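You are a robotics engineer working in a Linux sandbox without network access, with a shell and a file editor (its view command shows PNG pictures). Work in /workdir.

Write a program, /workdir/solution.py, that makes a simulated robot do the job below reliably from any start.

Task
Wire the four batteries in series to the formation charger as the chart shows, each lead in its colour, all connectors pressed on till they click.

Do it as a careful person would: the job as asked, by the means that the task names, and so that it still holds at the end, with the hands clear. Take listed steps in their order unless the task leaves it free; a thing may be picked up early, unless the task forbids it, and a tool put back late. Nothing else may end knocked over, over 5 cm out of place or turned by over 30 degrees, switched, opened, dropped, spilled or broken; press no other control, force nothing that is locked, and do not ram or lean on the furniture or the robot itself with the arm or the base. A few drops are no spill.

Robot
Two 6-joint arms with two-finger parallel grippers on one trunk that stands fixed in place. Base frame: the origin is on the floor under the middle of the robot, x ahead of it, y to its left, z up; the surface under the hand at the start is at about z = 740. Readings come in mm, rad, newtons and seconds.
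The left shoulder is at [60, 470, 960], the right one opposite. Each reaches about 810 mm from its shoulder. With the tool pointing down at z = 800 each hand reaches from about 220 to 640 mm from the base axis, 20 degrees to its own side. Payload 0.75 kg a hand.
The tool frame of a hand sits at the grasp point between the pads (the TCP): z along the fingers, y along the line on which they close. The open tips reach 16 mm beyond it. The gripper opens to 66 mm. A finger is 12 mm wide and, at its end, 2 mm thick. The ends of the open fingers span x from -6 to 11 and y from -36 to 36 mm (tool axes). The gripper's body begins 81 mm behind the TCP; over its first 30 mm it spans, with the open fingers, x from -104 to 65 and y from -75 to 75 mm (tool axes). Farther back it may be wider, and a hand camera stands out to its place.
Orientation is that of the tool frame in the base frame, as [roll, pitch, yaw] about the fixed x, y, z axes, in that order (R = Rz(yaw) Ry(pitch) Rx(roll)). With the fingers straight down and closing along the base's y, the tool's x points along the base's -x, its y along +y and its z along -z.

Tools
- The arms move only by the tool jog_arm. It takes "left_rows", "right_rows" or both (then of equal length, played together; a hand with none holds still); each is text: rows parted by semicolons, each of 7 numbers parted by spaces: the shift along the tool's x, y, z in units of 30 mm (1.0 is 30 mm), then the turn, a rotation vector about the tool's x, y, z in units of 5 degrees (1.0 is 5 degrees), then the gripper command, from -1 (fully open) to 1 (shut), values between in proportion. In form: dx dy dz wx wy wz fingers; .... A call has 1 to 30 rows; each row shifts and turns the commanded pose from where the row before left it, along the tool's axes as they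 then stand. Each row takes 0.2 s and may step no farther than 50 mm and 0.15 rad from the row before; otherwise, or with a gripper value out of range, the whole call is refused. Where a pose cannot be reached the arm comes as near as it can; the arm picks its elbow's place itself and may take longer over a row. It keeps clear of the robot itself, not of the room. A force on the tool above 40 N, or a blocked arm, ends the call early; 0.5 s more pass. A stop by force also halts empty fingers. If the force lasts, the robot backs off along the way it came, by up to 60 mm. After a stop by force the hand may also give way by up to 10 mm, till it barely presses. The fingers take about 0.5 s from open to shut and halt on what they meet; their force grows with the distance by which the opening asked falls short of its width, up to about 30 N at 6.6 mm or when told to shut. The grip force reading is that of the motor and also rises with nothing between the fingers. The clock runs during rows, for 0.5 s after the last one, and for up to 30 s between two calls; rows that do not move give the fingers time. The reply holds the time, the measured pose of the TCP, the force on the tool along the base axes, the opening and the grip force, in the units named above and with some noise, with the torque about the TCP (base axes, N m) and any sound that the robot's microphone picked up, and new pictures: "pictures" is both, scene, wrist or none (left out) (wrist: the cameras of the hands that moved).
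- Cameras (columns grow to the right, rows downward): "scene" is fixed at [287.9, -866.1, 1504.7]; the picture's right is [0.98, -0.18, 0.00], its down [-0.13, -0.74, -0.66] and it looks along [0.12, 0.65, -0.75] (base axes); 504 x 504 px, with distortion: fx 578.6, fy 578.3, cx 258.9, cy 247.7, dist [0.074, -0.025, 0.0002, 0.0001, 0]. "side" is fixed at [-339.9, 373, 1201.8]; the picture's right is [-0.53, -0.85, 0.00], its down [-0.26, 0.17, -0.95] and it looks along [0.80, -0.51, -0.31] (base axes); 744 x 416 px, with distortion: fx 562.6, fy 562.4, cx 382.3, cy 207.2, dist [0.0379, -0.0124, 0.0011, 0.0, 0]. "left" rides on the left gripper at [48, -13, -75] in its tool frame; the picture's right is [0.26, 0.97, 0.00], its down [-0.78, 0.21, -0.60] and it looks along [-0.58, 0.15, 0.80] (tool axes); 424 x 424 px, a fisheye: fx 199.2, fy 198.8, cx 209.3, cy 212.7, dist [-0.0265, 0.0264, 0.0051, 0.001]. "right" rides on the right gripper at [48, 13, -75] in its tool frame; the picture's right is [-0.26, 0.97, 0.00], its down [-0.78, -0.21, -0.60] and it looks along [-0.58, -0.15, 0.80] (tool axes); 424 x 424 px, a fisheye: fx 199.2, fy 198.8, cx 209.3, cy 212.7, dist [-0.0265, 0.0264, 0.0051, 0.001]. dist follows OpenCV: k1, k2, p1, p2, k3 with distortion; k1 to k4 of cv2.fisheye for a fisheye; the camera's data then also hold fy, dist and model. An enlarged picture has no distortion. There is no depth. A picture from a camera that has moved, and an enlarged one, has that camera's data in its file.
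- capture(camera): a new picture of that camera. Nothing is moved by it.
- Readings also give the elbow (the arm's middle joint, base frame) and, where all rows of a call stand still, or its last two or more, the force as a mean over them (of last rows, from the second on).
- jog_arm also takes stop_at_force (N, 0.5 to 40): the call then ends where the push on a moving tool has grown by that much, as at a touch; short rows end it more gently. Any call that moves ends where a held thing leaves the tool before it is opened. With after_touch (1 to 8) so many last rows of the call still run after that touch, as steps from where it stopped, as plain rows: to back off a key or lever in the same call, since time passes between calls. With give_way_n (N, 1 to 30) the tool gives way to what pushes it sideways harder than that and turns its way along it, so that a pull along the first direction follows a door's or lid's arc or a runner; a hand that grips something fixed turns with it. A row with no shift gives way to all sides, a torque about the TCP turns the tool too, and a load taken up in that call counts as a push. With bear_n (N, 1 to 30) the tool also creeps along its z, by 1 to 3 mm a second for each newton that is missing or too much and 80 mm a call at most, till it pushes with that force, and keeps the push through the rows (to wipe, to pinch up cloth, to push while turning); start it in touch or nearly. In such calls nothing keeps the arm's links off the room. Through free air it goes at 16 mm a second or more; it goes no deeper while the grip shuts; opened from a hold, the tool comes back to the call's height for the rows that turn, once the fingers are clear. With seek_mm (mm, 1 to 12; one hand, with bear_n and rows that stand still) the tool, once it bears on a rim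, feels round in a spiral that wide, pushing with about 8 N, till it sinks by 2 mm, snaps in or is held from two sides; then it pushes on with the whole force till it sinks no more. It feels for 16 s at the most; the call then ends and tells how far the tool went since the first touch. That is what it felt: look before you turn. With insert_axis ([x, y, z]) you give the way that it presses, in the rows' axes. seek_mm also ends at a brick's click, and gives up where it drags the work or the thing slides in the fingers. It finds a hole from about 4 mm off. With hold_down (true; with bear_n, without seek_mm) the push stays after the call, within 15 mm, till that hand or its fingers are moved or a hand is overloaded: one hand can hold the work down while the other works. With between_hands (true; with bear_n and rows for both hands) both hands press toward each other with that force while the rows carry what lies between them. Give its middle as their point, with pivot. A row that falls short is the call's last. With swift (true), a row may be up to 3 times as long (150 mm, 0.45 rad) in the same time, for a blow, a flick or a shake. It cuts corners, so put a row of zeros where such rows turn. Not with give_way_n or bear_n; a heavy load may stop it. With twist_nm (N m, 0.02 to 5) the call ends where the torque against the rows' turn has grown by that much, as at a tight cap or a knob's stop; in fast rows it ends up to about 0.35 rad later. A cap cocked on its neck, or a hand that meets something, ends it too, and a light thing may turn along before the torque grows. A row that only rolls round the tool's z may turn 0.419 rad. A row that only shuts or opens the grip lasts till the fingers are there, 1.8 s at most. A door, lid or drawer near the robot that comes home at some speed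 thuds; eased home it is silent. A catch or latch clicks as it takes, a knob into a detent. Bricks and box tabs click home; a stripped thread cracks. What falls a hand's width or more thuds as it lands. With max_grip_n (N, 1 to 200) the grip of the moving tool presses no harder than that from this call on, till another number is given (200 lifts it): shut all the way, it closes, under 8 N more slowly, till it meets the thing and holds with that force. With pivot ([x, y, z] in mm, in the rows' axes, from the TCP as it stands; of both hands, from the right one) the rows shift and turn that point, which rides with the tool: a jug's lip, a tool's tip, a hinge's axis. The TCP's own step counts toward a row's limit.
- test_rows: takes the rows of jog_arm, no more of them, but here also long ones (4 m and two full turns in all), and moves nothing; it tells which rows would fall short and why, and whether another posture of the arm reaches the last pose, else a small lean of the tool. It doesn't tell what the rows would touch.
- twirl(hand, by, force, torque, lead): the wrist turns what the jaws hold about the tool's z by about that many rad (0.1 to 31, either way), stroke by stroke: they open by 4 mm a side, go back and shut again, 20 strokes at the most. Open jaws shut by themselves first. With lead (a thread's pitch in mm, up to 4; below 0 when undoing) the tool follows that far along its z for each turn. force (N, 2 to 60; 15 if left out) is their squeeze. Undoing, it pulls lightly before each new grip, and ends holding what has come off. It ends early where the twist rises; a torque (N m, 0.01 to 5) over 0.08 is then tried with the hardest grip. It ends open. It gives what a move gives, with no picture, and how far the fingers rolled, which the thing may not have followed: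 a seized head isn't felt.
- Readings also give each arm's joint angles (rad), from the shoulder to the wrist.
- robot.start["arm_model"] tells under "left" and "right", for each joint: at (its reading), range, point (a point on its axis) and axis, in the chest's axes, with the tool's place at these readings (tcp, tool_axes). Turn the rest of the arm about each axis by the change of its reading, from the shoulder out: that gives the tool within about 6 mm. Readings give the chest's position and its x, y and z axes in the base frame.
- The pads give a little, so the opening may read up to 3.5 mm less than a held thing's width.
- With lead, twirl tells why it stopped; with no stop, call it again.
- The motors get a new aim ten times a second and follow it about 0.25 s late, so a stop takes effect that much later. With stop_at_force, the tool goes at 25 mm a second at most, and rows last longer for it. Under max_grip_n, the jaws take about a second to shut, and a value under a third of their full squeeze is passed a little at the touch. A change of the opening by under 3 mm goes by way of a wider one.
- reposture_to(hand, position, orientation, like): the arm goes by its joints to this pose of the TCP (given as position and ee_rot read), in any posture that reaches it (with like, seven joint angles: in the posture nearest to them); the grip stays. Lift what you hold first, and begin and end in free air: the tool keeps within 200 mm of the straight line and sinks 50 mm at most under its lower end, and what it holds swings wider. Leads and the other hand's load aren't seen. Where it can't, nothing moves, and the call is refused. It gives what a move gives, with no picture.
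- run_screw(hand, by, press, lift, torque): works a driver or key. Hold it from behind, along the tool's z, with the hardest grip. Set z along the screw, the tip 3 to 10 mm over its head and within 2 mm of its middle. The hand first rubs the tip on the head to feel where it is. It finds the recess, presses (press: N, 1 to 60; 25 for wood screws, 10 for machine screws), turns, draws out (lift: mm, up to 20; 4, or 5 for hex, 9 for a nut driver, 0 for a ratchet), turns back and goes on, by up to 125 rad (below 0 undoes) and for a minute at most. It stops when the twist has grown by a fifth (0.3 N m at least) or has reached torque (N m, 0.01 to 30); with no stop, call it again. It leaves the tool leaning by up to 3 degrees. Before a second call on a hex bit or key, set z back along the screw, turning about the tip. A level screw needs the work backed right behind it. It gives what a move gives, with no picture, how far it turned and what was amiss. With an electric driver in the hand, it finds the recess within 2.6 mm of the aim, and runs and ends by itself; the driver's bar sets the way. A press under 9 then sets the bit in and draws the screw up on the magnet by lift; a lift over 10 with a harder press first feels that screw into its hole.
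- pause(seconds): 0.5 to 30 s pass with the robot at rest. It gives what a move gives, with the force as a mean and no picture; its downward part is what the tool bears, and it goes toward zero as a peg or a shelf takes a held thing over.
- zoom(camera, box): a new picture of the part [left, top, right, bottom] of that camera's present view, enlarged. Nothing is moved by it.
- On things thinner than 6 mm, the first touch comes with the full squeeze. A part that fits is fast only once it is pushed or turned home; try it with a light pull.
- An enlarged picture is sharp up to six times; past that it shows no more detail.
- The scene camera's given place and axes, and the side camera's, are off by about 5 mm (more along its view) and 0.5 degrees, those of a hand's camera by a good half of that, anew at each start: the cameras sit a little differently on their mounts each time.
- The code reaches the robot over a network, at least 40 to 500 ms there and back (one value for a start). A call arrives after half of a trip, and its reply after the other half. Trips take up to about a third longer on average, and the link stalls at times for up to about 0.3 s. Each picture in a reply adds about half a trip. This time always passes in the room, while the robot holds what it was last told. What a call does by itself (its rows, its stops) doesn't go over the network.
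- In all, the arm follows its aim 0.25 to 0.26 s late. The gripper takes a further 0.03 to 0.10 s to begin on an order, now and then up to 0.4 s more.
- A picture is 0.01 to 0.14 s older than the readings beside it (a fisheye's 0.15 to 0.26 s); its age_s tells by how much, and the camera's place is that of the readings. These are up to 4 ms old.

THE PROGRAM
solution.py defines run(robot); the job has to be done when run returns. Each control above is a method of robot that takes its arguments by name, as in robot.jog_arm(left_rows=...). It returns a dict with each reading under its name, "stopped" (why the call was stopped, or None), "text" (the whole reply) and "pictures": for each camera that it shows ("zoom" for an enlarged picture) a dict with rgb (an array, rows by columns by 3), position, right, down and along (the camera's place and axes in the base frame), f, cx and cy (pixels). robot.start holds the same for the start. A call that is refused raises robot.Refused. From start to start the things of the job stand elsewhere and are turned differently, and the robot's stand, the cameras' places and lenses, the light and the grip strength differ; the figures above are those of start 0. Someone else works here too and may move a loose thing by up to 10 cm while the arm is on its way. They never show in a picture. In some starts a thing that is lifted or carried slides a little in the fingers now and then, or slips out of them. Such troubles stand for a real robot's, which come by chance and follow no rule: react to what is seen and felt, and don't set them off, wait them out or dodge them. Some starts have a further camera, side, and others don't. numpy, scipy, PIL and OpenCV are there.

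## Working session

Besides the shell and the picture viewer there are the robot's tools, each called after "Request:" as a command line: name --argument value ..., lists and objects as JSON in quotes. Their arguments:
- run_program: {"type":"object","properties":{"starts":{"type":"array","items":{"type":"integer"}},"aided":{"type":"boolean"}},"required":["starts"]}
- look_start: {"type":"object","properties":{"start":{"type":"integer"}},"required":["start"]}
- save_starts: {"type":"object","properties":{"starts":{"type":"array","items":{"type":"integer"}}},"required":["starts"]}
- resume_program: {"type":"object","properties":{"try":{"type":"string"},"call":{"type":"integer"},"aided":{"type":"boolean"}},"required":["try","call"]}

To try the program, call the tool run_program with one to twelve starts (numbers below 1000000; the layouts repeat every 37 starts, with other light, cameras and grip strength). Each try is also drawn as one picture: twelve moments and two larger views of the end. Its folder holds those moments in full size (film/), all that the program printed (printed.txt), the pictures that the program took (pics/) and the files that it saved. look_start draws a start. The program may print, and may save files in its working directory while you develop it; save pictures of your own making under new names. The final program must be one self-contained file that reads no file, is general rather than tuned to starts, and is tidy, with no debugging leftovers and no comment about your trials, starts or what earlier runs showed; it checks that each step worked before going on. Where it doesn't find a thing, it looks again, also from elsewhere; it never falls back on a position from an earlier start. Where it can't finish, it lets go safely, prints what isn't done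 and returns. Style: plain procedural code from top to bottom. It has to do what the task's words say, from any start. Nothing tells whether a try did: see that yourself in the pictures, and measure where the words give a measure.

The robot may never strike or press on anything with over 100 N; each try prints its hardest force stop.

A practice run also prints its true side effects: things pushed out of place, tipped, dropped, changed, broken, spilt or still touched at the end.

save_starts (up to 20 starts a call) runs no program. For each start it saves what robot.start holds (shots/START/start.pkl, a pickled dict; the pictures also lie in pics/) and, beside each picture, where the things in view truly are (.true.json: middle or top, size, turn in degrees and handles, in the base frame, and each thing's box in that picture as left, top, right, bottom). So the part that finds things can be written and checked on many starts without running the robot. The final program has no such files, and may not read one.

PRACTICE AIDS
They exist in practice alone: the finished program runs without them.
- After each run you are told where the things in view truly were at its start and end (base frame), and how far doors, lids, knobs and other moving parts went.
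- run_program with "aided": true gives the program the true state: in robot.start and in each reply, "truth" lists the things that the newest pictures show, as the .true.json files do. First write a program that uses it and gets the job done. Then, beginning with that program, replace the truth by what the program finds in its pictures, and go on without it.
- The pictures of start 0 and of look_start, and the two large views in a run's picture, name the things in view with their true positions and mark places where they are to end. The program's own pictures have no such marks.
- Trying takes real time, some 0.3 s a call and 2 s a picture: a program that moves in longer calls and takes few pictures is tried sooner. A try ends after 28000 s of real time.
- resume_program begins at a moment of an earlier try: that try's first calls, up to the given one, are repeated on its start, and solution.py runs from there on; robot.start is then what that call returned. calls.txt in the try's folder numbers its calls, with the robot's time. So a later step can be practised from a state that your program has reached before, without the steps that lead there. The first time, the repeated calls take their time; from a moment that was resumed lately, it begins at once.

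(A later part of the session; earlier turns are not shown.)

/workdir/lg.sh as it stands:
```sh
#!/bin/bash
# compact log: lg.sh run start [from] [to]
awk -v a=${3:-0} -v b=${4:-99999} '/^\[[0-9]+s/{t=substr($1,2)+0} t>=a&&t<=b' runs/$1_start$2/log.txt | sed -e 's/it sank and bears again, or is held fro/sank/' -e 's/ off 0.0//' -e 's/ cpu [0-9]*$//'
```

```bash
cd /workdir; ./lg.sh 028 181 700 | grep -v -e '^      ' -e lower_on -e bear_down -e ' grip ' -e last_look -e '^  ' | cut -c1-200
```

```text
[704s #309] lay True from [-140. -329.] to [  67. -215.] root at [  70. -213.  975.] 
[721s #318] plug C- CLICKED 
[740s #330] observe black
[740s #330] best_option 1.39+0.00 right [  44. -208.] D+ lean 44 s 30.2 around -98  anchor [ 62. -36.] 
[766s #336] examine True (44.2,-208.2,750.8) tilt 92 top@-122 boot@147/-21 flaw 0.08 views 3 | true [  44. -208.  751.] err [ 0.2 -0.2 -0.2] tilt 90 yaw 148.0 
[766s #336] best_option 2.50+0.00 right [  44. -208.] D+ lean 44 s 30.2 around -105  anchor [ 62. -36.] 
[792s #350] take lean 43 s 29.5 off 0.3 around -105 q [-0.07  0.72  1.86  1.57  0.68 -2.48] 
[828s #366] plug D+ CLICKED 
[849s #378] observe black
[849s #378] best_option 0.11+0.81 right [  54. -340.] B+ lean 0 s 11.0 around -173  anchor [-123. -215.]
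[878s #384] examine True (53.9,-339.3,756.5) tilt 1 top@-115 boot@150/0 flaw 0.07 views 3 | true [  54. -339.  756.] err [-0.1 -0.3  0.5] tilt 0 yaw 151.0 
[878s #384] best_option 0.19+0.81 right [  54. -339.] B+ lean 12 s 11.0 around 180  anchor [-123. -215.]
[902s #396] take lean 12 s 10.5 off 0.4 around -180 q [-0.08  0.97  1.02  0.08  1.34  0.41] 
[913s #399] lay True from [-152. -381.] to [-123. -215.] root at [-123. -221.  977.] 
[934s #408] plug B+ CLICKED 
[956s #420] observe black
[956s #420] best_option NONE of 0 
[989s #432] observe black
[989s #432] best_option 0.06+2.01 right [-62. -36.] A- lean 0 s 11.0 around -158  anchor [-143. -115.]
[1023s #445] take lean 0 s 11.7 off 0.4 around -157 q [ 0.61  0.59  1.39 -0.    1.16 -0.69] 
[1023s #446] !! jog_arm None pop
[1034s #448] lay True from [-123. -215.] to [-143. -115.] root at [-142. -115.  975.] 
[1061s #462] plug A- CLICKED 
[1061s #462] replug done B+
[1106s #482] observe black
[1106s #482] best_option 2.22+0.00 right [-176.  -88.] B+ lean -80 s 30.2 around -112  anchor [-62.  36.] 
[1139s #488] examine True (-177.3,-88.3,750.5) tilt 90 top@15 boot@105/2 flaw 0.22 views 3 | true [-178.  -88.  751.] err [ 0.7 -0.3 -0.5] tilt 90 yaw 106.0 
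[1139s #488] best_option 2.55+0.00 right [-177.  -88.] B+ lean -80 s 5.5 around -83  anchor [-62.  36.] 
[1156s #497] take lean -80 s 5.5 off 0.4 around -83 q [0.57 0.51 1.97 0.29 0.81 0.06] 
[1214s #529] press_top B+  (2.0,1.1,900.6|0)(-0.7,-2.2,881.8)(-1.3,0.9,877.6)(-0.5,-0.9,874.6)(0.4,1.2,879.3)(0.7,0.8,879.3)(2.8,-1.1,866.9)(2.1,-1.1,867.0|6)(0.1,-1.1,867.0|8)(-1.7,0.3,865.7|18)(-2.0
[1230s #541] press_top B+  (-0.9,1.2,900.9|3)(-0.2,-0.7,882.6)(0.5,-0.4,877.6)(1.6,0.2,866.8)(0.5,-0.3,866.1|5)(0.1,0.2,865.4|15)(0.1,0.2,865.3|21)(-0.0,0.2,865.3|21)(-0.1,0.2,865.2|25)(0.1,0.2,865.1|
[1230s #541] plug B+ UNCLICKED 
[1285s #573] observe black
[1285s #573] best_option 0.09+0.00 right [-62. -36.] B+ lean 0 s 11.0 around -22  anchor [-62.  36.] 
[1313s #588] take lean 0 s 13.0 off 1.0 around -22 q [ 0.61  0.6   1.38  0.    1.17 -0.17] 
[1319s #591] look_in_hand lean 1 s 12.3 off 0.3 around -42 mouth moved [-0.8  0.  -0.7] now (-183.0,-35.8,830.1) tilt 1 top@-107 boot@86/1 | true [-184.  -37.  833.] err [ 1.   1.2 -2.9] tilt 3 yaw 46
[1358s #609] plug B+ CLICKED 
[1358s #609] replug done B+
[1426s #641] observe black
[1426s #641] best_option NONE of 0 
[1501s #674] observe black
[1501s #674] best_option 9.21+7.34 left [136. 284.] C+ lean 0 s 30.2 around -8  anchor [-103. -215.] 
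[1521s #681] examine False (136.0,283.5,754.5) tilt 41 top@116 boot@44/-15 flaw 1.44 views 3 | true [ 62. 220. 847.] err [ 74.   63.5 -92.5] tilt 1 yaw 97.0 
[1581s #711] resume lead [  7. -38.  68. -16. -38.  10.] q [ 0.44  1.    0.51 -0.2   1.64 -1.7 ] 
[1590s #715] observe black
[1590s #715] best_option NONE of 1 
[1658s #748] observe black
[1658s #748] best_option NONE of 1 
[1726s #780] observe black
[1726s #780] best_option NONE of 2 
[1802s #813] observe black
[1802s #813] best_option 9.98+8.14 left [136. 283.] C+ lean 0 s 30.2 around -15  anchor [-103. -215.] 
[1826s #820] examine False (135.7,282.7,755.5) tilt 43 top@118 boot@46/-16 flaw 1.41 views 3 | true [ 62. 220. 847.] err [ 73.7  62.7 -91.5] tilt 1 yaw 97.0 
[1894s #853] observe black
[1894s #853] best_option 9.46+8.94 left [136. 283.] C+ lean 0 s 30.2 around -15  anchor [-103. -215.] 
[1913s #860] examine False (136.2,283.1,755.2) tilt 42 top@118 boot@46/-15 flaw 1.44 views 3 | true [ 62. 220. 847.] err [ 74.2  63.1 -91.8] tilt 1 yaw 97.0 
[1980s #893] observe black
[1980s #893] best_option NONE of 0 
[2047s #926] observe black
[2047s #926] best_option 9.13+9.73 left [136. 283.] C+ lean 0 s 30.2 around -8  anchor [-103. -215.] 
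[2066s #933] examine False (135.6,283.0,754.6) tilt 42 top@114 boot@42/-16 flaw 1.33 views 3 | true [ 62. 220. 847.] err [ 73.6  63.  -92.4] tilt 1 yaw 97.0 
Traceback (most recent call last):
TimeoutError

[2103s #951] END 8 clicked;
```

```bash
cd /workdir; cat pic_at.py; ls runs/028_start181/ | head -50; ls runs/028_start181/film; ./lg.sh 028 181 830 1110 | grep -A12 'observe black' | grep -e observe -e '^      ' | cut -c1-160
```

```text
import sys,glob
def pic(run,s,t):
    calls=[l.split() for l in open(f'runs/{run}_start{s}/calls.txt')]
    Z=[float(c[1]) for c in calls if len(c)>3 and c[3]=='zoom']; F=sorted(glob.glob(f'runs/{run}_start{s}/pics/*_zoom.png'),key=lambda f:int(f.split('/')[-1].split('_')[0]))
    k=min(range(len(Z)),key=lambda k:abs(Z[k]-t)); return F[k-len(Z)]
if __name__=='__main__':
    from mont import mont
    L=[a.split(':') for a in sys.argv[2:]]
    mont([pic(sys.argv[1],int(a[0]),float(a[1])) for a in L],'view/a.png',4,330,[':'.join(a) for a in L])
0074_find_blue.pkl
0074_find_red.pkl
0084_find_blue.pkl
0084_find_red.pkl
0090_exam.pkl
0094_last.pkl
0132_find_blue.pkl
0132_find_red.pkl
0138_exam.pkl
0143_last.pkl
0177_find_red.pkl
0183_exam.pkl
0187_last.pkl
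0227_find_red.pkl
0233_exam.pkl
0237_last.pkl
0251_hand.pkl
0260_hand.pkl
0291_find_black.pkl
0297_exam.pkl
0301_last.pkl
0330_find_black.pkl
0336_exam.pkl
0341_last.pkl
0378_find_black.pkl
0384_exam.pkl
0388_last.pkl
0420_find_black.pkl
0432_find_black.pkl
0482_find_black.pkl
0488_exam.pkl
0492_last.pkl
0591_hand.pkl
0674_find_black.pkl
0681_exam.pkl
0715_find_black.pkl
0748_find_black.pkl
0780_find_black.pkl
0813_find_black.pkl
0820_exam.pkl
0853_find_black.pkl
0860_exam.pkl
0926_find_black.pkl
0933_exam.pkl
calls.txt
film
film.png
log.txt
pics
printed.txt
00_0s.png
01_54s.png
02_116s.png
03_166s.png
04_281s.png
05_462s.png
06_757s.png
07_987s.png
08_1215s.png
09_1424s.png
10_1756s.png
11_2103s.png
[849s #378] observe black
      bla (53.8,-339.5,755.6) tilt 0 top@107 boot@151/-0 flaw 0.22 -> (array([-152., -381.]), 11.2, True)
      bla (-151.6,-380.7,756.8) tilt 3 top@9 boot@48/-3 flaw 0.26 -> (array([  54., -340.]), 11.2, True)
      bla (-43.7,-196.3,751.1) tilt 89 top@143 boot@53/9 flaw 0.29 -> (array([ -76., -316.]), 11.2, True)
      bla (-76.0,-316.2,751.4) tilt 89 top@173 boot@-96/47 flaw 0.30 -> (array([ -44., -196.]), 11.2, True)
[956s #420] observe black
      bla (-57.8,-217.6,751.1) tilt 91 top@137 boot@46/-19 flaw 0.14 -> (array([-162., -242.]), 2.6, True)
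      bla (-162.2,-241.9,750.7) tilt 92 top@163 boot@76/63 flaw 0.17 -> (array([ -58., -218.]), 2.6, True)
      bla (-143.9,-224.1,757.4) tilt 62 top@-18 boot@-86/-35 flaw 0.39 -> (array([-62., -36.]), 2.6, True)
[989s #432] observe black
      bla (-57.7,-217.6,750.6) tilt 90 top@136 boot@46/-20 flaw 0.13 -> (array([-162., -242.]), 1.9, True)
      bla (-162.4,-241.6,751.4) tilt 95 top@165 boot@77/27 flaw 0.16 -> (array([ -58., -218.]), 1.9, True)
      bla (-143.4,-225.6,754.1) tilt 104 top@-37 boot@35/51 flaw 0.38 -> (array([-62., -36.]), 1.9, True)
      (1.9,1.5,853.4)(-0.7,-0.2,849.2)(-0.7,-0.8,845.8) END [ -0.2   1.4 832.1]   sank[' [-0.4, 0.7, -7.6]']
[1106s #482] observe black
      bla (-102.7,-176.4,751.1) tilt 87 top@7 boot@-84/28 flaw 0.30 -> (array([-93.,  71.]), 19.7, True)
      bla (-176.4,-88.1,751.3) tilt 87 top@3 boot@94/19 flaw 0.42 -> (array([-62.,  36.]), 19.7, True)
      bla (-92.7,70.6,828.6) tilt 36 top@-177 boot@-73/10 flaw 0.92 -> (array([-103., -176.]), 19.7, True)
```

View /workdir/runs/028_start181/film.png

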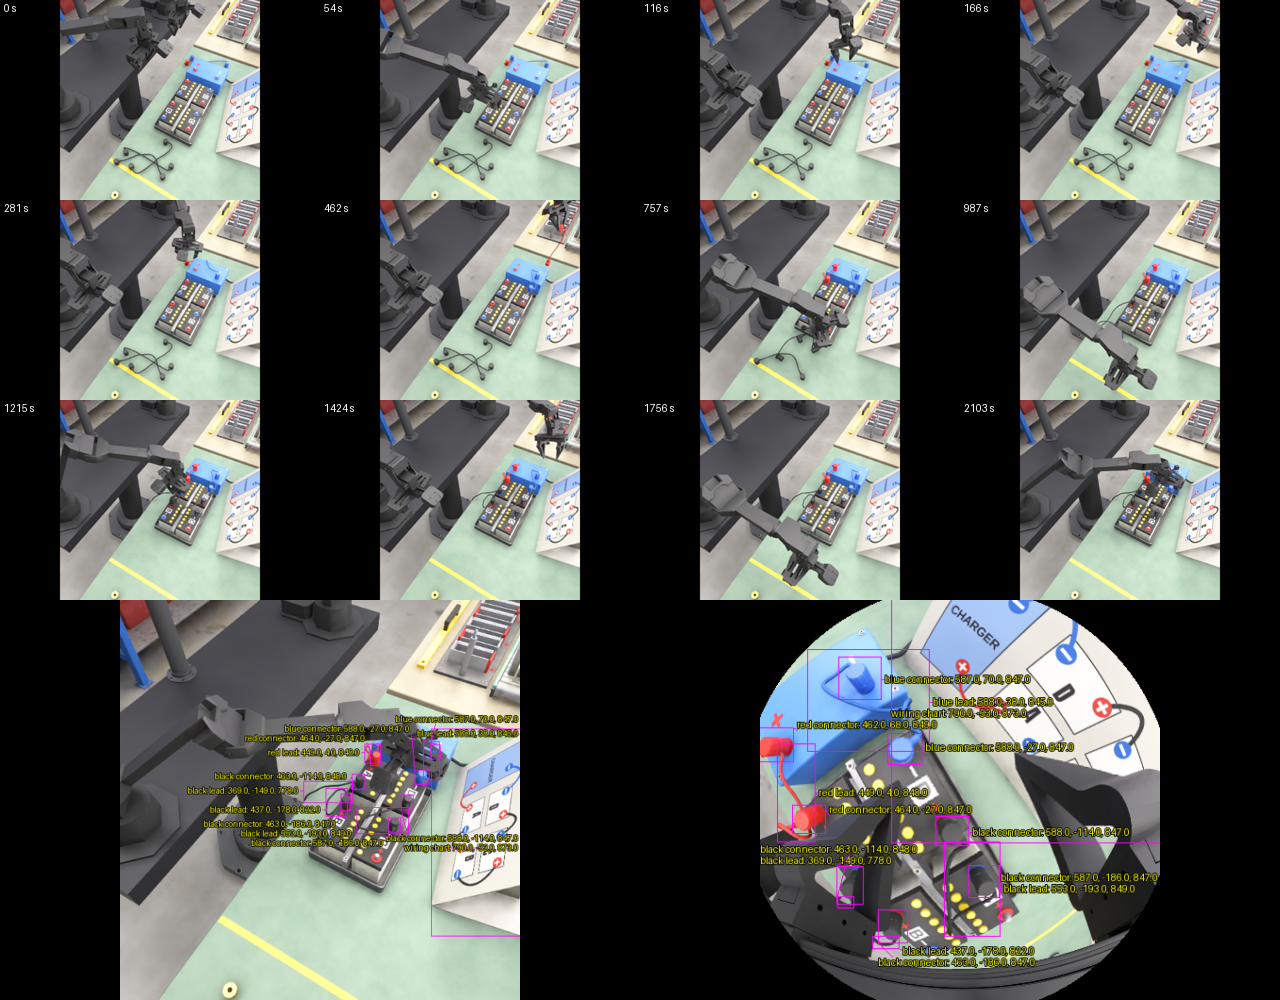

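```bash
cd /workdir; cat fixes.json; echo; cat > lc.sh <<'E'
#!/bin/bash
./lg.sh $1 $2 $3 $4 | grep -v -e '^      ' -e lower_on -e bear_down -e ' grip ' -e last_look -e '^  ' -e ' observe' -e ' resume' -e press_top | sed -e 's/ #[0-9]*\]/]/' -e 's/| true.*err/err/' -e 's/ around [-0-9]*//' -e 's/(the readings.*one//' | cut -c1-${5:-150}
E
chmod +x lc.sh; ./lc.sh 028 149 130 | awk '!/best_option/ || /NONE/ || prev ~ /examine/ {print} {prev=$0}'
```

```text
{"0": [425, -150], "1": [475, 0], "2": [425, -150], "3": [475, 0], "4": [525, -50], "5": [475, -100], "6": [425, 0], "7": [475, -100], "8": [425, 0], "9": [425, -200], "10": [475, -100], "11": [525, -100], "12": [525, -100], "13": [525, -100], "14": [475, -100], "15": [425, -200], "16": [425, 0], "17": [475, -200], "18": [425, -100], "19": [425, -200], "20": [425, -100], "21": [475, -100], "22": [475, -150], "23": [475, -100], "24": [475, -150], "25": [425, -100], "26": [475, 0], "27": [525, 0], "28": [475, -100], "29": [475, -100], "30": [475, 0], "31": [425, -100], "32": [425, -150], "33": [525, -150], "34": [475, -50], "35": [475, -50], "36": [525, -100]}
[156s] find_chart [212.  60.   0.] 235.0 fixture [469.2   1.6] res 0.36 n 35 
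[233s] examine True (93.5,371.3,756.7) tilt 2 top@85 boot@83/-2 flaw 0.05 views 3 err [-1.5  0.3 -0.3] tilt 2 yaw 84.0 
[233s] best_option 0.34+1.24 left [ 94. 371.] charger- lean 12 s 14.0  anchor [ 17. 385.] 
[274s] take FAILED 
[317s] examine True (-86.7,361.7,756.6) tilt 1 top@163 boot@70/0 flaw 0.09 views 3 err [-0.7 -0.3  0.6] tilt 0 yaw 70.0 
[317s] best_option 0.15+1.28 left [-87. 362.] charger- lean 0 s 11.0  anchor [ 17. 385.] 
[340s] take lean 0 s 10.8 off 0.2 q [ 0.33  0.4   2.15 -0.01  0.58 -1.19] 
[349s] lay True from [103. 385.] to [ 17. 385.] root at [ 18. 384. 977.] 
[378s] plug charger- CLICKED 
[417s] examine True (35.6,339.6,751.4) tilt 89 top@58 boot@147/-18 flaw 0.15 views 3 err [-0.4  0.6  0.4] tilt 90 yaw 149.0 
[417s] best_option 3.20+0.00 left [ 36. 340.] D- lean 44 s 30.2  anchor [ 62. 220.] 
[444s] take lean 43 s 29.5 off 0.3 q [-0.01  1.03  1.11  0.63  1.56 -2.29] 
[484s] plug D- CLICKED 
[548s] best_option NONE of 1
[698s] examine True (86.6,157.6,787.2) tilt 101 top@-75 boot@5/43 flaw 0.63 views 6 err [-0.4  1.6  1.2] tilt 98 yaw 9.0
[698s] best_option 10.81+1.42 left [ 87. 158.] charger+ lean 112 s 14.0  anchor [-103.  385.]
[738s] settle 3.1 0.6 [3.2 0.5 7.9] [2.5 2.1 7.4] [ 0.1  2.3 -4.3] [-0.7  2.7 -3.9] [ 0.1  2.2 -3. ] [ 0.4  2.1 -2. ] [ 0.9  1.9 -1.9] [-0.8  2.2  0.3
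[743s] take FAILED 
[806s] best_option NONE of 1
[916s] examine True (86.8,153.7,789.3) tilt 115 top@-72 boot@-15/50 flaw 0.46 views 3 err [-0.2  0.7  0.3] tilt 113 yaw -14.0 
[916s] best_option 7.85+2.21 left [ 87. 154.] charger+ lean -125 s 8.0  anchor [-103.  385.]
[945s] settle 3.7 1.0 [-1.9 -0.1  0.4] [1.3 1.4 1.1] [ 0.3  0.  -2.2] [-1.8  1.2 -1.5] [3.8 1.7 5.5] [ 2.4 -0.1  3.1] [-2.7 -2.4 -4.5] [-1.8 -1.  -3.2
[957s] settle 3.4 1.8 [-1.5 -1.1  2.2] [-1.  -2.6  0.3] [-1.6 -1.9 -2. ] [-2.3 -2.1 -2.5] [ 2.2  3.9 -0.1] [ 0.5  2.4 -2.3] [2.6 3.5 3.4] [ 5.1 -0.2  
[965s] take lean -126 s 7.1 off 0.8 q [ 0.44  1.08  0.67  0.33  1.42 -0.73] 
[967s] pivot_plans 86 1.8 lean -51 s 7.1 off 0.8 at (147.0,315.0,751.0) tilt 90 top@90 boot@-180/74 
[967s] !! jog_arm stopped in row 3 (left hand): the force on the tool passed its limit at 40 N 
[973s] carry FAILED w 20.5 
[973s] bring_down FAILED [ -54.3 -151.5   42.4] 
[978s] look_in_hand lean -127 s 6.8 off 1.2 mouth moved [-0.   0.   0.5] now (93.2,184.7,882.7) tilt 137 top@-62 boot@-58/43 err [1.2 0.7 1.7] tilt 13
[978s] pivot_plans 86 1.8 lean -51 s 6.8 off 1.2 at (147.0,315.0,751.0) tilt 90 top@90 boot@180/74 
[1009s] look_in_hand NO FIT err [-0.6 -0.5 -0.9] tilt 110 yaw 167.0 
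[1009s] pivot lean -51 s 6.8 off 1.2 cost 0.5
[1026s] lay True from [121. 180.] to [-103.  385.] root at [-101.  390.  979.] 
[1094s] plug charger+ CLICKED 
[1125s] examine True (-59.3,334.1,752.7) tilt 87 top@92 boot@-2/56 flaw 0.08 views 3 err [-0.3  0.1  0.7] tilt 87 yaw -2.0 
[1125s] best_option 1.63+0.00 left [-59. 334.] A+ lean 44 s 30.2  anchor [-62. 220.] 
[1156s] take lean 43 s 29.8 off 0.8 q [-0.07  0.57  2.14  1.18  0.85 -2.64] 
[1183s] plug A+ OFF 
[1186s] look_in_hand lean 55 s 29.4 off 0.7 mouth moved [-4.  -0.  -4.9] now (-87.7,146.7,881.2) tilt 11 top@-147 boot@74/8 err [0.3 0.7 0.2] tilt 11 
[1219s] plug A+ CLICKED 
[1277s] examine True (65.8,-279.7,757.2) tilt 1 top@132 boot@-63/1 flaw 0.09 views 3 err [ 0.8 -0.7  1.2] tilt 0 yaw -61.0 
[1277s] best_option 0.35+1.50 right [  66. -280.] C- lean -24 s 14.0  anchor [  57. -215.] 
[1299s] take lean -24 s 13.9 off 0.2 q [ 0.23  0.81  1.38  0.47  1.   -1.82] 
[1311s] lay True from [-143. -328.] to [  57. -215.] root at [  54. -216.  975.] 
[1336s] plug C- CLICKED 
[1424s] examine True (20.0,-210.5,751.9) tilt 93 top@176 boot@-97/51 flaw 0.14 views 3 err [-0.  -0.5  0.9] tilt 90 yaw -93.0 
[1424s] best_option 3.35+0.00 right [  20. -211.] D+ lean -51 s 30.2  anchor [ 62. -36.] 
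[1449s] take lean -51 s 30.7 off 1.6 q [ 0.73  0.62  2.03 -1.91  0.42 -0.48] 
[1484s] plug D+ CLICKED 
[1574s] examine True (-154.3,-61.9,756.3) tilt 1 top@178 boot@-76/0 flaw 0.07 views 3 err [-0.3  0.1  0.3] tilt 0 yaw -77.0 
[1574s] best_option 0.63+0.99 right [-154.  -62.] B+ lean 24 s 11.0  anchor [-123. -215.]
[1602s] take lean 25 s 9.1 off 0.3 q [ 1.14  0.97  1.09 -0.29  1.42 -0.58] 
[1614s] lay True from [-125.   33.] to [-123. -215.] root at [-126. -217.  975.] 
[1632s] plug B+ CLICKED 
[1675s] examine True (-137.6,-221.7,750.8) tilt 91 top@163 boot@-118/84 flaw 0.05 views 3 err [ 0.4  0.3 -0.2] tilt 90 yaw -108.0 
[1675s] best_option 1.80+0.00 right [-138. -222.] A- lean 63 s 30.2  anchor [-62. -36.] 
[1699s] take lean 63 s 30.0 off 0.8 q [ 1.04  0.47  2.17 -0.91  0.63  2.13] 
[1745s] plug A- CLICKED 
[1797s] examine True (54.4,-341.6,757.9) tilt 1 top@125 boot@144/-1 flaw 0.08 views 3 err [ 0.4 -0.6  1.9] tilt 0 yaw 145.0 
[1797s] best_option 0.08+0.60 right [  54. -342.] B- lean 0 s 11.0  anchor [ -63. -295.] 
[1823s] take lean 0 s 8.7 off 0.2 q [ 0.28  0.72  1.51 -0.03  0.9   0.8 ] 
[1836s] lay True from [-155. -387.] to [ -63. -295.] root at [ -66. -293.  978.] 
[1865s] plug B- CLICKED 
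[1902s] examine True (-72.7,-266.5,751.8) tilt 94 top@-14 boot@-104/1 flaw 0.13 views 3 err [ 0.3 -0.5  0.8] tilt 90 yaw -103.0 
[1902s] best_option 2.75+0.00 right [ -73. -267.] C+ lean 44 s 30.2  anchor [ -62. -124.] 
[1922s] take lean 44 s 29.7 off 0.4 q [ 0.32  1.01  1.19  0.41  1.7  -2.68] 
[1962s] plug C+ CLICKED 
[2004s] check_posts ['charger-', 'D-', 'charger+', 'A+', 'C-', 'D+', 'B+', 'A-', 'B-', 'C+'] 
[2010s] END 10 clicked;
```

```bash
cd /workdir; ./lc.sh 028 167 130 | awk '!/best_option/ || /NONE/ || prev ~ /examine/ {print} {prev=$0}' | grep -v 'examine True'
```

```text
[148s] find_chart [268. 100.   0.] 235.0 fixture [ 423.6 -198.9] res 0.30 n 35 
[217s] best_option 0.66+1.54 left [148. 366.] charger- lean 12 s 11.0  anchor [-23. 375.] 
[240s] settle 2.3 1.8 [-2.1  0.8 -0.8] [ 0.7  1.5 -3.8] [-1.8  0.7 -2.6] [ 2.  -0.3  3.7] F [2.6, -1.6, 1.1]
[247s] take lean 12 s 11.3 off 0.7 q [ 0.61  1.1   0.76 -0.23  1.23 -1.82] 
[262s] lay True from [119. 172.] to [-23. 375.] root at [-24. 376. 975.] 
[287s] plug charger- CLICKED 
[324s] best_option 4.24+0.00 left [-28. 385.] D- lean 57 s 30.2  anchor [ 62. 220.] 
[347s] take lean 57 s 29.7 off 0.4 q [ 0.48  0.51  2.18  1.68  0.43 -2.55] 
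[374s] plug D- OFF 
[377s] look_in_hand lean 64 s 28.4 off 0.2 mouth moved [-0.3  0.  -3.3] now (138.4,193.4,881.7) tilt 28 top@-3 boot@-92/-0 err [-1.6 -0.6  0.7] tilt 2
[410s] plug D- OFF 
[414s] look_in_hand lean 66 s 28.0 off 0.1 mouth moved [-0.1 -0.  -1.2] now (110.2,135.7,884.2) tilt 23 top@-66 boot@-116/-15 err [-0.8 -0.3  0.2] til
[414s] pivot UNCHANGED cost 2.6 
[439s] settle 4.1 1.6 [ 0.7 -0.8  6.1] [ 0.5 -2.   7.4] [ 0.7 -1.2  6.9] [ 0.3 -1.8  7.2] [-0.3 -1.4  5.9] [-1.  -1.   5.1] [-0.6  1.1  8.3] [ 0.7 -1.
[440s] plug D- OFF 
[443s] look_in_hand lean 67 s 27.6 off 0.2 mouth moved [ 0.2  0.  -0.5] now (134.8,124.3,882.6) tilt 25 top@11 boot@-107/13 err [-1.2  0.3  0.6] tilt 
[443s] pivot UNCHANGED cost 3.0 
[463s] settle 5.1 1.6 [-1.4 -3.9  8.7] [-1.2 -3.   8.8] [-0.7 -1.9  7.1] [-1.1 -4.   7.2] [-1.1 -3.5  6.4] [-1.   0.3  8.4] F [-7.0, 13.9, 14.1]
[463s] plug D- OFF 
[466s] look_in_hand lean 68 s 27.9 off 0.5 mouth moved [-0.6 -0.  -0.8] now (133.8,128.3,862.5) tilt 28 top@11 boot@-105/13 err [-1.2  0.3  0.5] tilt 
[466s] pivot UNCHANGED cost 4.5 
[466s] resting_poses (97.0,385.0,756.2) tilt 78 top@15 boot@-73/-7 
[481s] set_down done 
[521s] best_option 2.74+0.00 left [ 83. 346.] D- lean 44 s 30.2  anchor [ 62. 220.] 
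[545s] take lean 44 s 30.8 off 1.7 q [ 0.32  1.    1.18  0.9   1.18 -2.25] 
[586s] plug D- CLICKED 
[630s] best_option 0.21+1.17 left [ 52. 361.] charger+ lean -12 s 11.0  anchor [-103.  385.] 
[655s] take lean -12 s 11.5 off 1.7 q [ 0.56  0.78  1.39  0.24  0.89 -1.25] 
[666s] lay True from [-151.  316.] to [-103.  385.] root at [-101.  384.  975.] 
[683s] plug charger+ CLICKED 
[716s] best_option 2.15+0.00 left [-122.  377.] A+ lean 51 s 30.2  anchor [-62. 220.] 
[741s] take lean 51 s 29.1 q [ 0.54  0.46  2.31  1.52  0.57 -2.51] 
[786s] plug A+ CLICKED 
[842s] best_option 0.33+0.91 right [  53. -339.] C- lean 0 s 11.0  anchor [ 167. -185.]
[871s] take lean -0 s 9.3 off 0.2 q [-0.15  0.57  1.81 -0.02  0.75 -1.3 ] 
[884s] lay True from [-151. -383.] to [ 167. -185.] root at [ 170. -186.  978.] 
[912s] plug C- CLICKED 
[959s] best_option 1.73+0.00 right [ 145. -196.] D+ lean 51 s 5.5  anchor [ 62. -36.] 
[980s] take lean 51 s 5.4 off 0.7 q [-0.11  1.    1.15  0.74  1.34 -2.06] 
[1013s] plug D+ CLICKED 
[1069s] best_option 0.48+1.27 right [-148.  -73.] B+ lean 0 s 14.0  anchor [-123. -215.]
[1095s] take lean -0 s 14.2 off 1.5 q [0.74 0.31 2.32 0.01 0.53 2.28] 
[1108s] lay True from [-111.  -25.] to [-123. -215.] root at [-124. -216.  975.] 
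[1136s] plug B+ OFF 
[1139s] look_in_hand lean -8 s 14.1 off 2.4 mouth moved [ 1.2 -0.   0.2] now (-171.1,-44.6,878.3) tilt 30 top@44 boot@-133/30 err [-1.1  0.4  0.3] til
[1169s] plug B+ OFF 
[1173s] look_in_hand lean 5 s 16.5 off 2.6 mouth moved [-3.6 -0.   1.9] now (-131.5,-30.9,827.2) tilt 29 top@-46 boot@-89/-22 err [-0.5  0.1 -1.8] til
[1197s] plug B+ OFF 
[1201s] look_in_hand lean 59 s 19.6 off 3.9 mouth moved [-14.8   0.   -9.4] now (-163.8,-29.8,792.2) tilt 55 top@-134 boot@-108/-52 err [ 1.2  1.2 -0.
[1229s] plug B+ CLICKED 
[1267s] best_option 7.77+0.00 right [ -66. -179.] A- lean 112 s 8.0  anchor [-62. -36.] 
[1289s] take lean 112 s 7.6 off 0.7 q [0.01 0.34 2.4  0.95 0.45 0.65] 
[1291s] pivot_plans 0  
[1291s] pivot UNCHANGED cost inf 
[1291s] resting_poses (-143.0,-155.0,753.5) tilt 92 top@105 boot@16/38 
[1304s] set_down done 
[1345s] best_option 4.40+0.00 right [-132. -151.] A- lean -112 s 8.0  anchor [-62. -36.] 
[1369s] take lean -113 s 8.5 off 0.6 q [ 0.11  0.31  2.51  0.94  0.56 -1.95] 
[1371s] pivot_plans 84 2.1 lean -51 s 8.5 off 0.6 at (-143.0,-155.0,751.0) tilt 90 top@-60 boot@-150/68
[1397s] look_in_hand lean -74 s 6.1 off 2.3 mouth moved [-0.4  0.  -5.5] now (-145.5,-142.7,787.6) tilt 116 top@-53 boot@-104/52 err [ 0.5 -0.7 -1.4] 
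[1397s] pivot_plans 32 2.4 lean -57 s 6.1 off 2.3 at (-143.0,-145.0,751.0) tilt 90 top@-75 boot@-165/65 
[1397s] pivot lean -74 s 6.1 off 2.3 cost 1.7
[1431s] plug A- CLICKED 
[1480s] best_option 0.12+0.54 right [  64. -284.] C+ lean 24 s 11.0  anchor [  57. -295.]
[1510s] take lean 24 s 12.5 off 0.8 q [ 0.12  0.77  1.47 -0.32  1.23 -0.6 ] 
[1520s] lay True from [-142. -328.] to [  57. -295.] root at [  57. -298.  977.] 
[1548s] plug C+ CLICKED 
[1582s] best_option 1.56+0.00 right [  24. -301.] B- lean 44 s 30.2  anchor [  62. -124.] 
[1609s] take lean 44 s 30.1 off 0.2 q [-0.5   0.55  2.26  1.54  0.77 -2.65] 
[1696s] plug B- UNCLICKED 
[1732s] take lean 0 s 9.0 off 0.5 q [0.44 0.16 2.12 0.01 0.86 1.88] 
[1736s] look_in_hand lean 6 s 8.8 off 0.3 mouth moved [-1.1 -0.  -0.3] now (-88.2,-123.2,880.3) tilt 6 top@102 boot@-69/6 err [-0.2 -1.2 -1.7] tilt 7 
[1811s] plug B- UNCLICKED 
[1811s] replug done B-
[1848s] take lean 0 s 10.2 off 0.4 q [0.45 0.15 2.12 0.   0.87 1.89] 
[1852s] look_in_hand lean 7 s 9.7 off 0.8 mouth moved [-1.6 -0.  -0.7] now (-90.1,-123.8,881.9) tilt 7 top@104 boot@-81/7 err [-0.1 -1.8 -2.1] tilt 8 
[1868s] plug B- OFF 
[1870s] look_in_hand lean 8 s 9.3 off 1.1 mouth moved [-0.5 -0.  -0.5] now (-53.8,-121.0,883.1) tilt 23 top@11 boot@-79/-0 err [-1.8 -2.  -1.9] tilt 2
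[1914s] !! jog_arm stopped in row 3 (right hand): the force on the tool passed its limit at 40 N  snap
[1919s] plug B- CLICKED 
[1919s] replug done B-
[1943s] check_posts ['charger-', 'D-', 'charger+', 'A+', 'C-', 'D+', 'B+', 'A-', 'C+', 'B-'] 
[1948s] END 10 clicked;
```

```bash
cd /workdir; ./lg.sh 028 167 345 470 | cut -c1-330; ./lg.sh 028 167 1095 1232 | cut -c1-330
```

```text
[347s #150] grip 0 -> 20.8 
[347s #150] take lean 57 s 29.7 off 0.4 around -97 q [ 0.48  0.51  2.18  1.68  0.43 -2.55] 
[374s #162] lower_on_post D- FAILED q [ 1.12  1.01  0.79 -1.04  0.97 -1.69] (65.2,125.5,875.8) tilt 1 top@-158 boot@-90/-0 | true [ 66. 126. 875.] err [-0.8 -0.5  0.8] tilt 4 yaw -88.0
      (-0.1,-2.1,854.9)(-0.9,-0.5,849.1)(0.6,-0.4,849.7)(-1.4,-2.2,848.9)(-2.4,-1.6,848.3)(0.7,-1.1,848.6)(6.0,-5.3,859.2) END [  6.   -5.3 859.2]   sank[' [-0.6, 0.2, -7.2]']
[374s #162] plug D- OFF 
[377s #164] look_in_hand lean 64 s 28.4 off 0.2 around -97 mouth moved [-0.3  0.  -3.3] now (138.4,193.4,881.7) tilt 28 top@-3 boot@-92/-0 | true [140. 194. 881.] err [-1.6 -0.6  0.7] tilt 25 yaw -89.0 
[410s #173] lower_on_post D- FAILED q [ 1.15  1.01  0.86 -1.24  0.96 -1.5 ] (60.4,120.6,879.2) tilt 1 top@137 boot@-90/0 | true [ 62. 121. 880.] err [-1.6 -0.4 -0.8] tilt 3 yaw -87.0
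      (0.8,-1.2,856.7)(-0.4,-0.4,851.3)(0.2,-1.2,847.3)(-20.9,-21.3,846.9)(-21.2,-21.3,852.9)(-21.6,-21.1,858.3) END [-21.6 -21.1 858.3]   sank[' [-24.5, -13.6, -23.5]']
[410s #173] plug D- OFF 
[414s #175] look_in_hand lean 66 s 28.0 off 0.1 around -97 mouth moved [-0.1 -0.  -1.2] now (110.2,135.7,884.2) tilt 23 top@-66 boot@-116/-15 | true [111. 136. 884.] err [-0.8 -0.3  0.2] tilt 23 yaw -113.0 
[414s #175] pivot UNCHANGED cost 2.6 
[434s #186] resume lead [ -1.  29.  17.  -2.   5. -61.] q [ 1.14  0.96  1.02 -1.37  0.83 -1.4 ] 
[439s #190] resume lead [ 1. 18. -1. -1. -4. 84.] q [ 1.15  1.03  0.89 -1.31  0.94 -1.51] 
[439s #190] settle 4.1 1.6 [ 0.7 -0.8  6.1] [ 0.5 -2.   7.4] [ 0.7 -1.2  6.9] [ 0.3 -1.8  7.2] [-0.3 -1.4  5.9] [-1.  -1.   5.1] [-0.6  1.1  8.3] [ 0.7 -1.4  7.6] F [-2.2, 2.0, 9.3]
[440s #191] lower_on_post D- FAILED q [ 1.15  1.02  0.9  -1.3   0.94 -1.44] (59.8,120.9,873.0) tilt 0 top@-137 boot@-91/-0 | true [ 61. 122. 873.] err [-1.2 -1.1 -0. ] tilt 1 yaw -87.0
      (1.7,0.8,854.3)(1.0,1.0,852.4)(0.7,-0.8,852.1)(0.5,-2.0,853.4)(0.7,-1.2,852.9)(0.3,-1.8,853.2)(-0.3,-1.4,851.9)(-1.1,-1.2,851.4)(-0.6,1.1,854.3)(0.7,-1.4,853.6)(1.1,-0.9,853.5)(0.8,-1.6,858.6) END [  0.8  -1.6 858.6]   sank[' [-24.5, -13.6, -23.5]']
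[440s #191] plug D- OFF 
[443s #193] look_in_hand lean 67 s 27.6 off 0.2 around -97 mouth moved [ 0.2  0.  -0.5] now (134.8,124.3,882.6) tilt 25 top@11 boot@-107/13 | true [136. 124. 882.] err [-1.2  0.3  0.6] tilt 24 yaw -104.0 
[443s #193] pivot UNCHANGED cost 3.0 
[461s #203] resume lead [-22.   4.  22.   3.   3. -85.] q [ 1.14  0.96  1.02 -1.37  0.83 -1.38] 
[463s #205] settle 5.1 1.6 [-1.4 -3.9  8.7] [-1.2 -3.   8.8] [-0.7 -1.9  7.1] [-1.1 -4.   7.2] [-1.1 -3.5  6.4] [-1.   0.3  8.4] F [-7.0, 13.9, 14.1]
[463s #205] lower_on_post D- FAILED q [ 1.15  1.01  0.9  -1.29  0.94 -1.43] (59.9,123.6,870.8) tilt 1 top@17 boot@-90/0 | true [ 61. 124. 871.] err [-1.1 -0.4 -0.2] tilt 0 yaw -87.0
      (-1.5,-0.2,856.1)(-1.5,-2.4,854.5)(-1.4,-3.9,854.7)(-1.2,-3.0,854.8)(-0.7,-1.9,853.1)(-1.0,-4.0,853.2)(-1.1,-3.5,852.7)(-1.0,0.3,854.4)(-0.9,-1.3,855.6) END [ -0.9  -1.3 855.6]   sank[' [-24.5, -13.6, -23.5]']
[463s #205] plug D- OFF 
[466s #207] look_in_hand lean 68 s 27.9 off 0.5 around -97 mouth moved [-0.6 -0.  -0.8] now (133.8,128.3,862.5) tilt 28 top@11 boot@-105/13 | true [135. 128. 862.] err [-1.2  0.3  0.5] tilt 27 yaw -102.0 
[466s #207] pivot UNCHANGED cost 4.5 
[466s #207] resting_poses (97.0,385.0,756.2) tilt 78 top@15 boot@-73/-7 
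[1095s #472] grip 0 -> 21.1 
[1095s #472] take lean -0 s 14.2 off 1.5 around 172 q [0.74 0.31 2.32 0.01 0.53 2.28] 
[1108s #475] lay True from [-111.  -25.] to [-123. -215.] root at [-124. -216.  975.] 
[1136s #485] lower_on_post B+ FAILED q [ 0.67  0.22  1.89  0.    1.03 -0.11] (-63.3,-35.5,876.5) tilt 0 top@-125 boot@-128/-0 | true [-61. -34. 876.] err [-2.3 -1.5  0.5] tilt 68 yaw -106.0
      (1.4,0.1,853.3)(1.1,0.5,850.2)(1.1,2.2,847.5)(-0.7,0.0,844.4)(10.3,-9.3,843.8)(10.6,-9.3,850.5)(10.3,-9.6,857.7) END [ 10.3  -9.6 857.7]   sank[' [7.4, -11.3, -7.2]']
[1136s #485] plug B+ OFF 
[1139s #487] look_in_hand lean -8 s 14.1 off 2.4 around 176 mouth moved [ 1.2 -0.   0.2] now (-171.1,-44.6,878.3) tilt 30 top@44 boot@-133/30 | true [-170.  -45.  878.] err [-1.1  0.4  0.3] tilt 44 yaw -119.0 
[1169s #496] lower_on_post B+ FAILED q [ 0.65  0.14  2.01  0.01  0.85 -0.08] (-59.7,-36.8,877.5) tilt 0 top@-147 boot@-135/-0 | true [-59. -37. 878.] err [-0.7  0.2 -0.5] tilt 74 yaw -100.0
      (-0.8,0.1,852.9)(-0.1,-1.7,850.8)(-0.3,0.2,847.6)(4.6,3.2,841.5)(2.8,5.3,848.9)(2.5,5.7,856.9) END [  2.5   5.7 856.9]  None[' [5.1, 3.4, -3.8]']
[1169s #496] plug B+ OFF 
[1173s #498] look_in_hand lean 5 s 16.5 off 2.6 around 167 mouth moved [-3.6 -0.   1.9] now (-131.5,-30.9,827.2) tilt 29 top@-46 boot@-89/-22 | true [-131.  -31.  829.] err [-0.5  0.1 -1.8] tilt 74 yaw -116.0 
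[1197s #508] lower_on_post B+ FAILED q [ 0.67  0.27  1.81 -0.01  1.14 -0.13] (-60.9,-35.6,874.7) tilt 0 top@146 boot@-121/0 | true [-60. -35. 877.] err [-0.9 -0.6 -2.3] tilt 54 yaw -110.0
      (2.7,2.2,854.8)(-0.3,-0.5,848.7)(-1.1,-0.5,846.3)(15.5,3.7,841.0)(15.7,3.9,848.0)(16.3,4.3,854.9)(16.0,4.3,861.3) END [ 16.    4.3 861.3]   sank[' [9.8, -1.0, -6.7]']
[1197s #508] plug B+ OFF 
[1201s #510] look_in_hand lean 59 s 19.6 off 3.9 around 165 mouth moved [-14.8   0.   -9.4] now (-163.8,-29.8,792.2) tilt 55 top@-134 boot@-108/-52 | true [-165.  -31.  793.] err [ 1.2  1.2 -0.8] tilt 54 yaw -109.0 
[1218s #516] lower_on_post B+  q [ 1.07  0.58  1.68 -0.8   1.6  -0.72] (-62.7,-38.4,876.1) tilt 1 top@40 boot@-46/-0 | true [-62. -39. 878.] err [-0.7  0.6 -1.9] tilt 1 yaw -46.0
      (1.9,2.1,851.6)(-0.3,-0.1,849.1)(0.8,0.7,847.8) END [ -0.9   0.6 832.9]   sank[' [0.0, 0.3, -4.7]']
[1224s #521] bear_down B+  (-1.1,0.6,832.9|-0)(-1.0,0.5,832.8|8)(-0.9,0.5,832.4|13)(-1.1,0.6,828.4|11*)(-1.1,0.6,828.5)
[1229s #524] plug B+ CLICKED 
```

```bash
cd /workdir; python3 pic_at.py 028 167:360 167:377 167:398 167:414 167:428 167:443 167:1120 167:1139 167:1155 167:1173 167:1185 167:1201
```

```text
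(no output)
```

View /workdir/view/a.png

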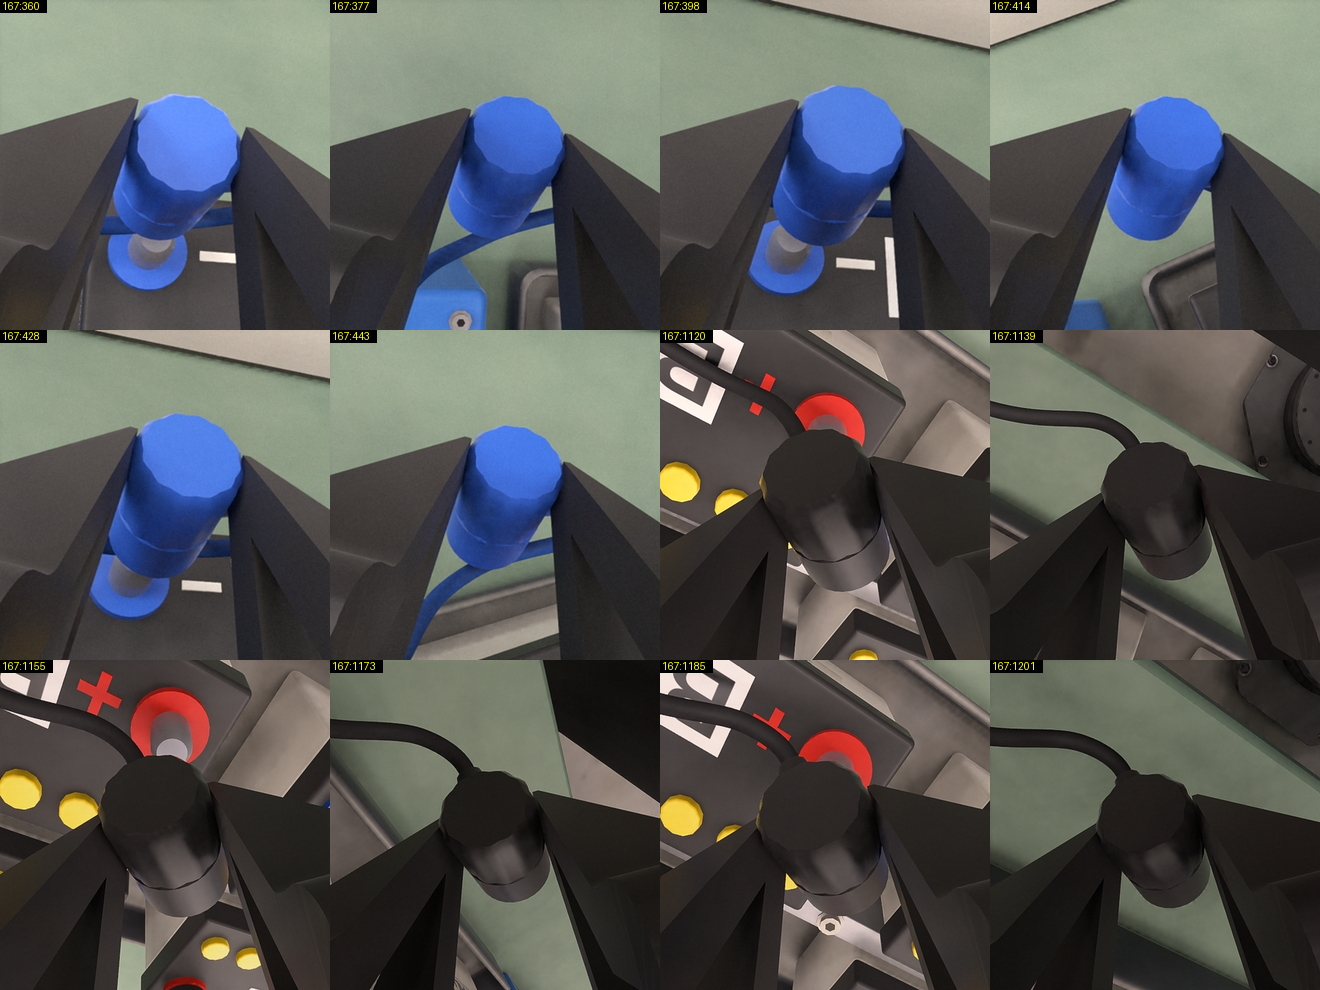

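```bash
cd /workdir; ./lg.sh 028 175 1120 1170 | cut -c1-330; ./lg.sh 028 159 1000 1072 | cut -c1-300 | grep -A1 lower_on;  python3 pic_at.py 028 175:1090 175:1110 175:1140 175:1325 159:970 159:1004 159:1018 159:1042 159:1056 159:1071 175:2020 175:2041; awk '$2>1124 && $2<1170' runs/028_start175/calls.txt | cut -c1-100
```

```text
[1125s #480] grip 0 -> 20.5 
[1125s #480] take lean -63 s 30.5 off 1.2 around -82 q [0.23 1.16 0.71 0.46 1.52 0.76] 
[1147s #488] lower_on_post D+  q [ 0.59  1.03  0.77  1.11  0.7  -1.38] (65.8,31.9,879.6) tilt 1 top@171 boot@157/-1 | true [ 66.  33. 878.] err [-0.2 -1.1  1.6] tilt 2 yaw 155.0
      (-2.8,1.6,854.2)(-1.1,2.0,849.2)(-1.0,0.5,844.7) END [ -0.5  -1.5 836.5]   sank[' [-1.1, -4.6, -8.1]']
[1155s #494] bear_down D+  (-0.7,-1.5,836.5|-1)(-0.8,-1.6,836.6|4)(-0.7,-2.1,835.4|11)(-0.6,-2.5,834.8|14)(-1.2,-2.8,831.5|17*)(-1.1,-2.6,831.4)
[1157s #496] !! jog_arm stopped in row 7 (right hand): the force on the tool passed its limit at 40 N (the readings are from after the stop); the commanded pose is now the measured one None
[1161s #498] !! jog_arm None pop
[1163s #498] plug D+ CLICKED 
[1163s #499] !! jog_arm stopped in row 9 (right hand): the arm was blocked; the commanded pose is now the measured one None
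[1166s #499] travel FAILED 
[1166s #500] !! jog_arm stopped in row 8 (right hand): the force on the tool passed its limit at 40 N (the readings are from after the stop); the commanded pose is now the measured one pop
[1168s #500] travel FAILED 
[1039s #435] lower_on_post D+ FAILED q [ 0.86  0.88  1.13 -1.21  0.77 -1.49] (65.7,36.1,882.8) tilt 1 top@179 boot@-90/0 | true [ 68.  35. 882.] err [-2.3  1.1  0.8] tilt 2 yaw -93.0
      (0.4,-1.9,853.5)(0.7,1.1,854.0)(0.8,1.7,854.8)(1.0,0.6,853.7)(1.0,1.8,854.5)(1.3,2.3,854.7)(1.1,2.0,854.2)(1.2,-0.5,853.6)(1.3,-0.2,853.9)(1.6,0.3,852.6)(1.4,2.6,855.0)(0.4,0.7,853.2)(-1.1,0.4,854.7)(-1.3,0.1,861.6) END [ -1.3   0.1 861.6]   sank[' [-2.4, 0.2, -7.9]']
--
[1059s #444] lower_on_post D+ FAILED q [ 0.89  0.89  1.15 -1.34  0.79 -1.37] (60.8,43.6,881.0) tilt 1 top@177 boot@-89/0 | true [ 62.  43. 882.] err [-1.2  0.6 -1. ] tilt 2 yaw -92.0
      (-1.2,5.0,866.8)(-1.0,7.7,865.6)(-1.4,9.2,865.9)(0.1,9.8,867.0)(0.7,5.3,866.4) END [  0.7   5.3 866.4]   sank[' [-2.4, 0.2, -7.9]']
480 1125.4 s jog_arm
481 1127.3 s jog_arm
482 1134.4 s jog_arm
483 1136.2 s jog_arm
484 1136.4 s zoom
485 1138.3 s jog_arm
486 1139.7 s jog_arm
487 1140.9 s jog_arm
488 1146.6 s jog_arm
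489 1148.0 s jog_arm
490 1149.4 s jog_arm
491 1150.8 s jog_arm
492 1152.2 s jog_arm
493 1153.5 s jog_arm
494 1154.9 s jog_arm
495 1157.1 s jog_arm
496 1159.3 s jog_arm
497 1161.1 s jog_arm
498 1162.6 s jog_arm
499 1165.6 s jog_arm
500 1167.9 s jog_arm
```

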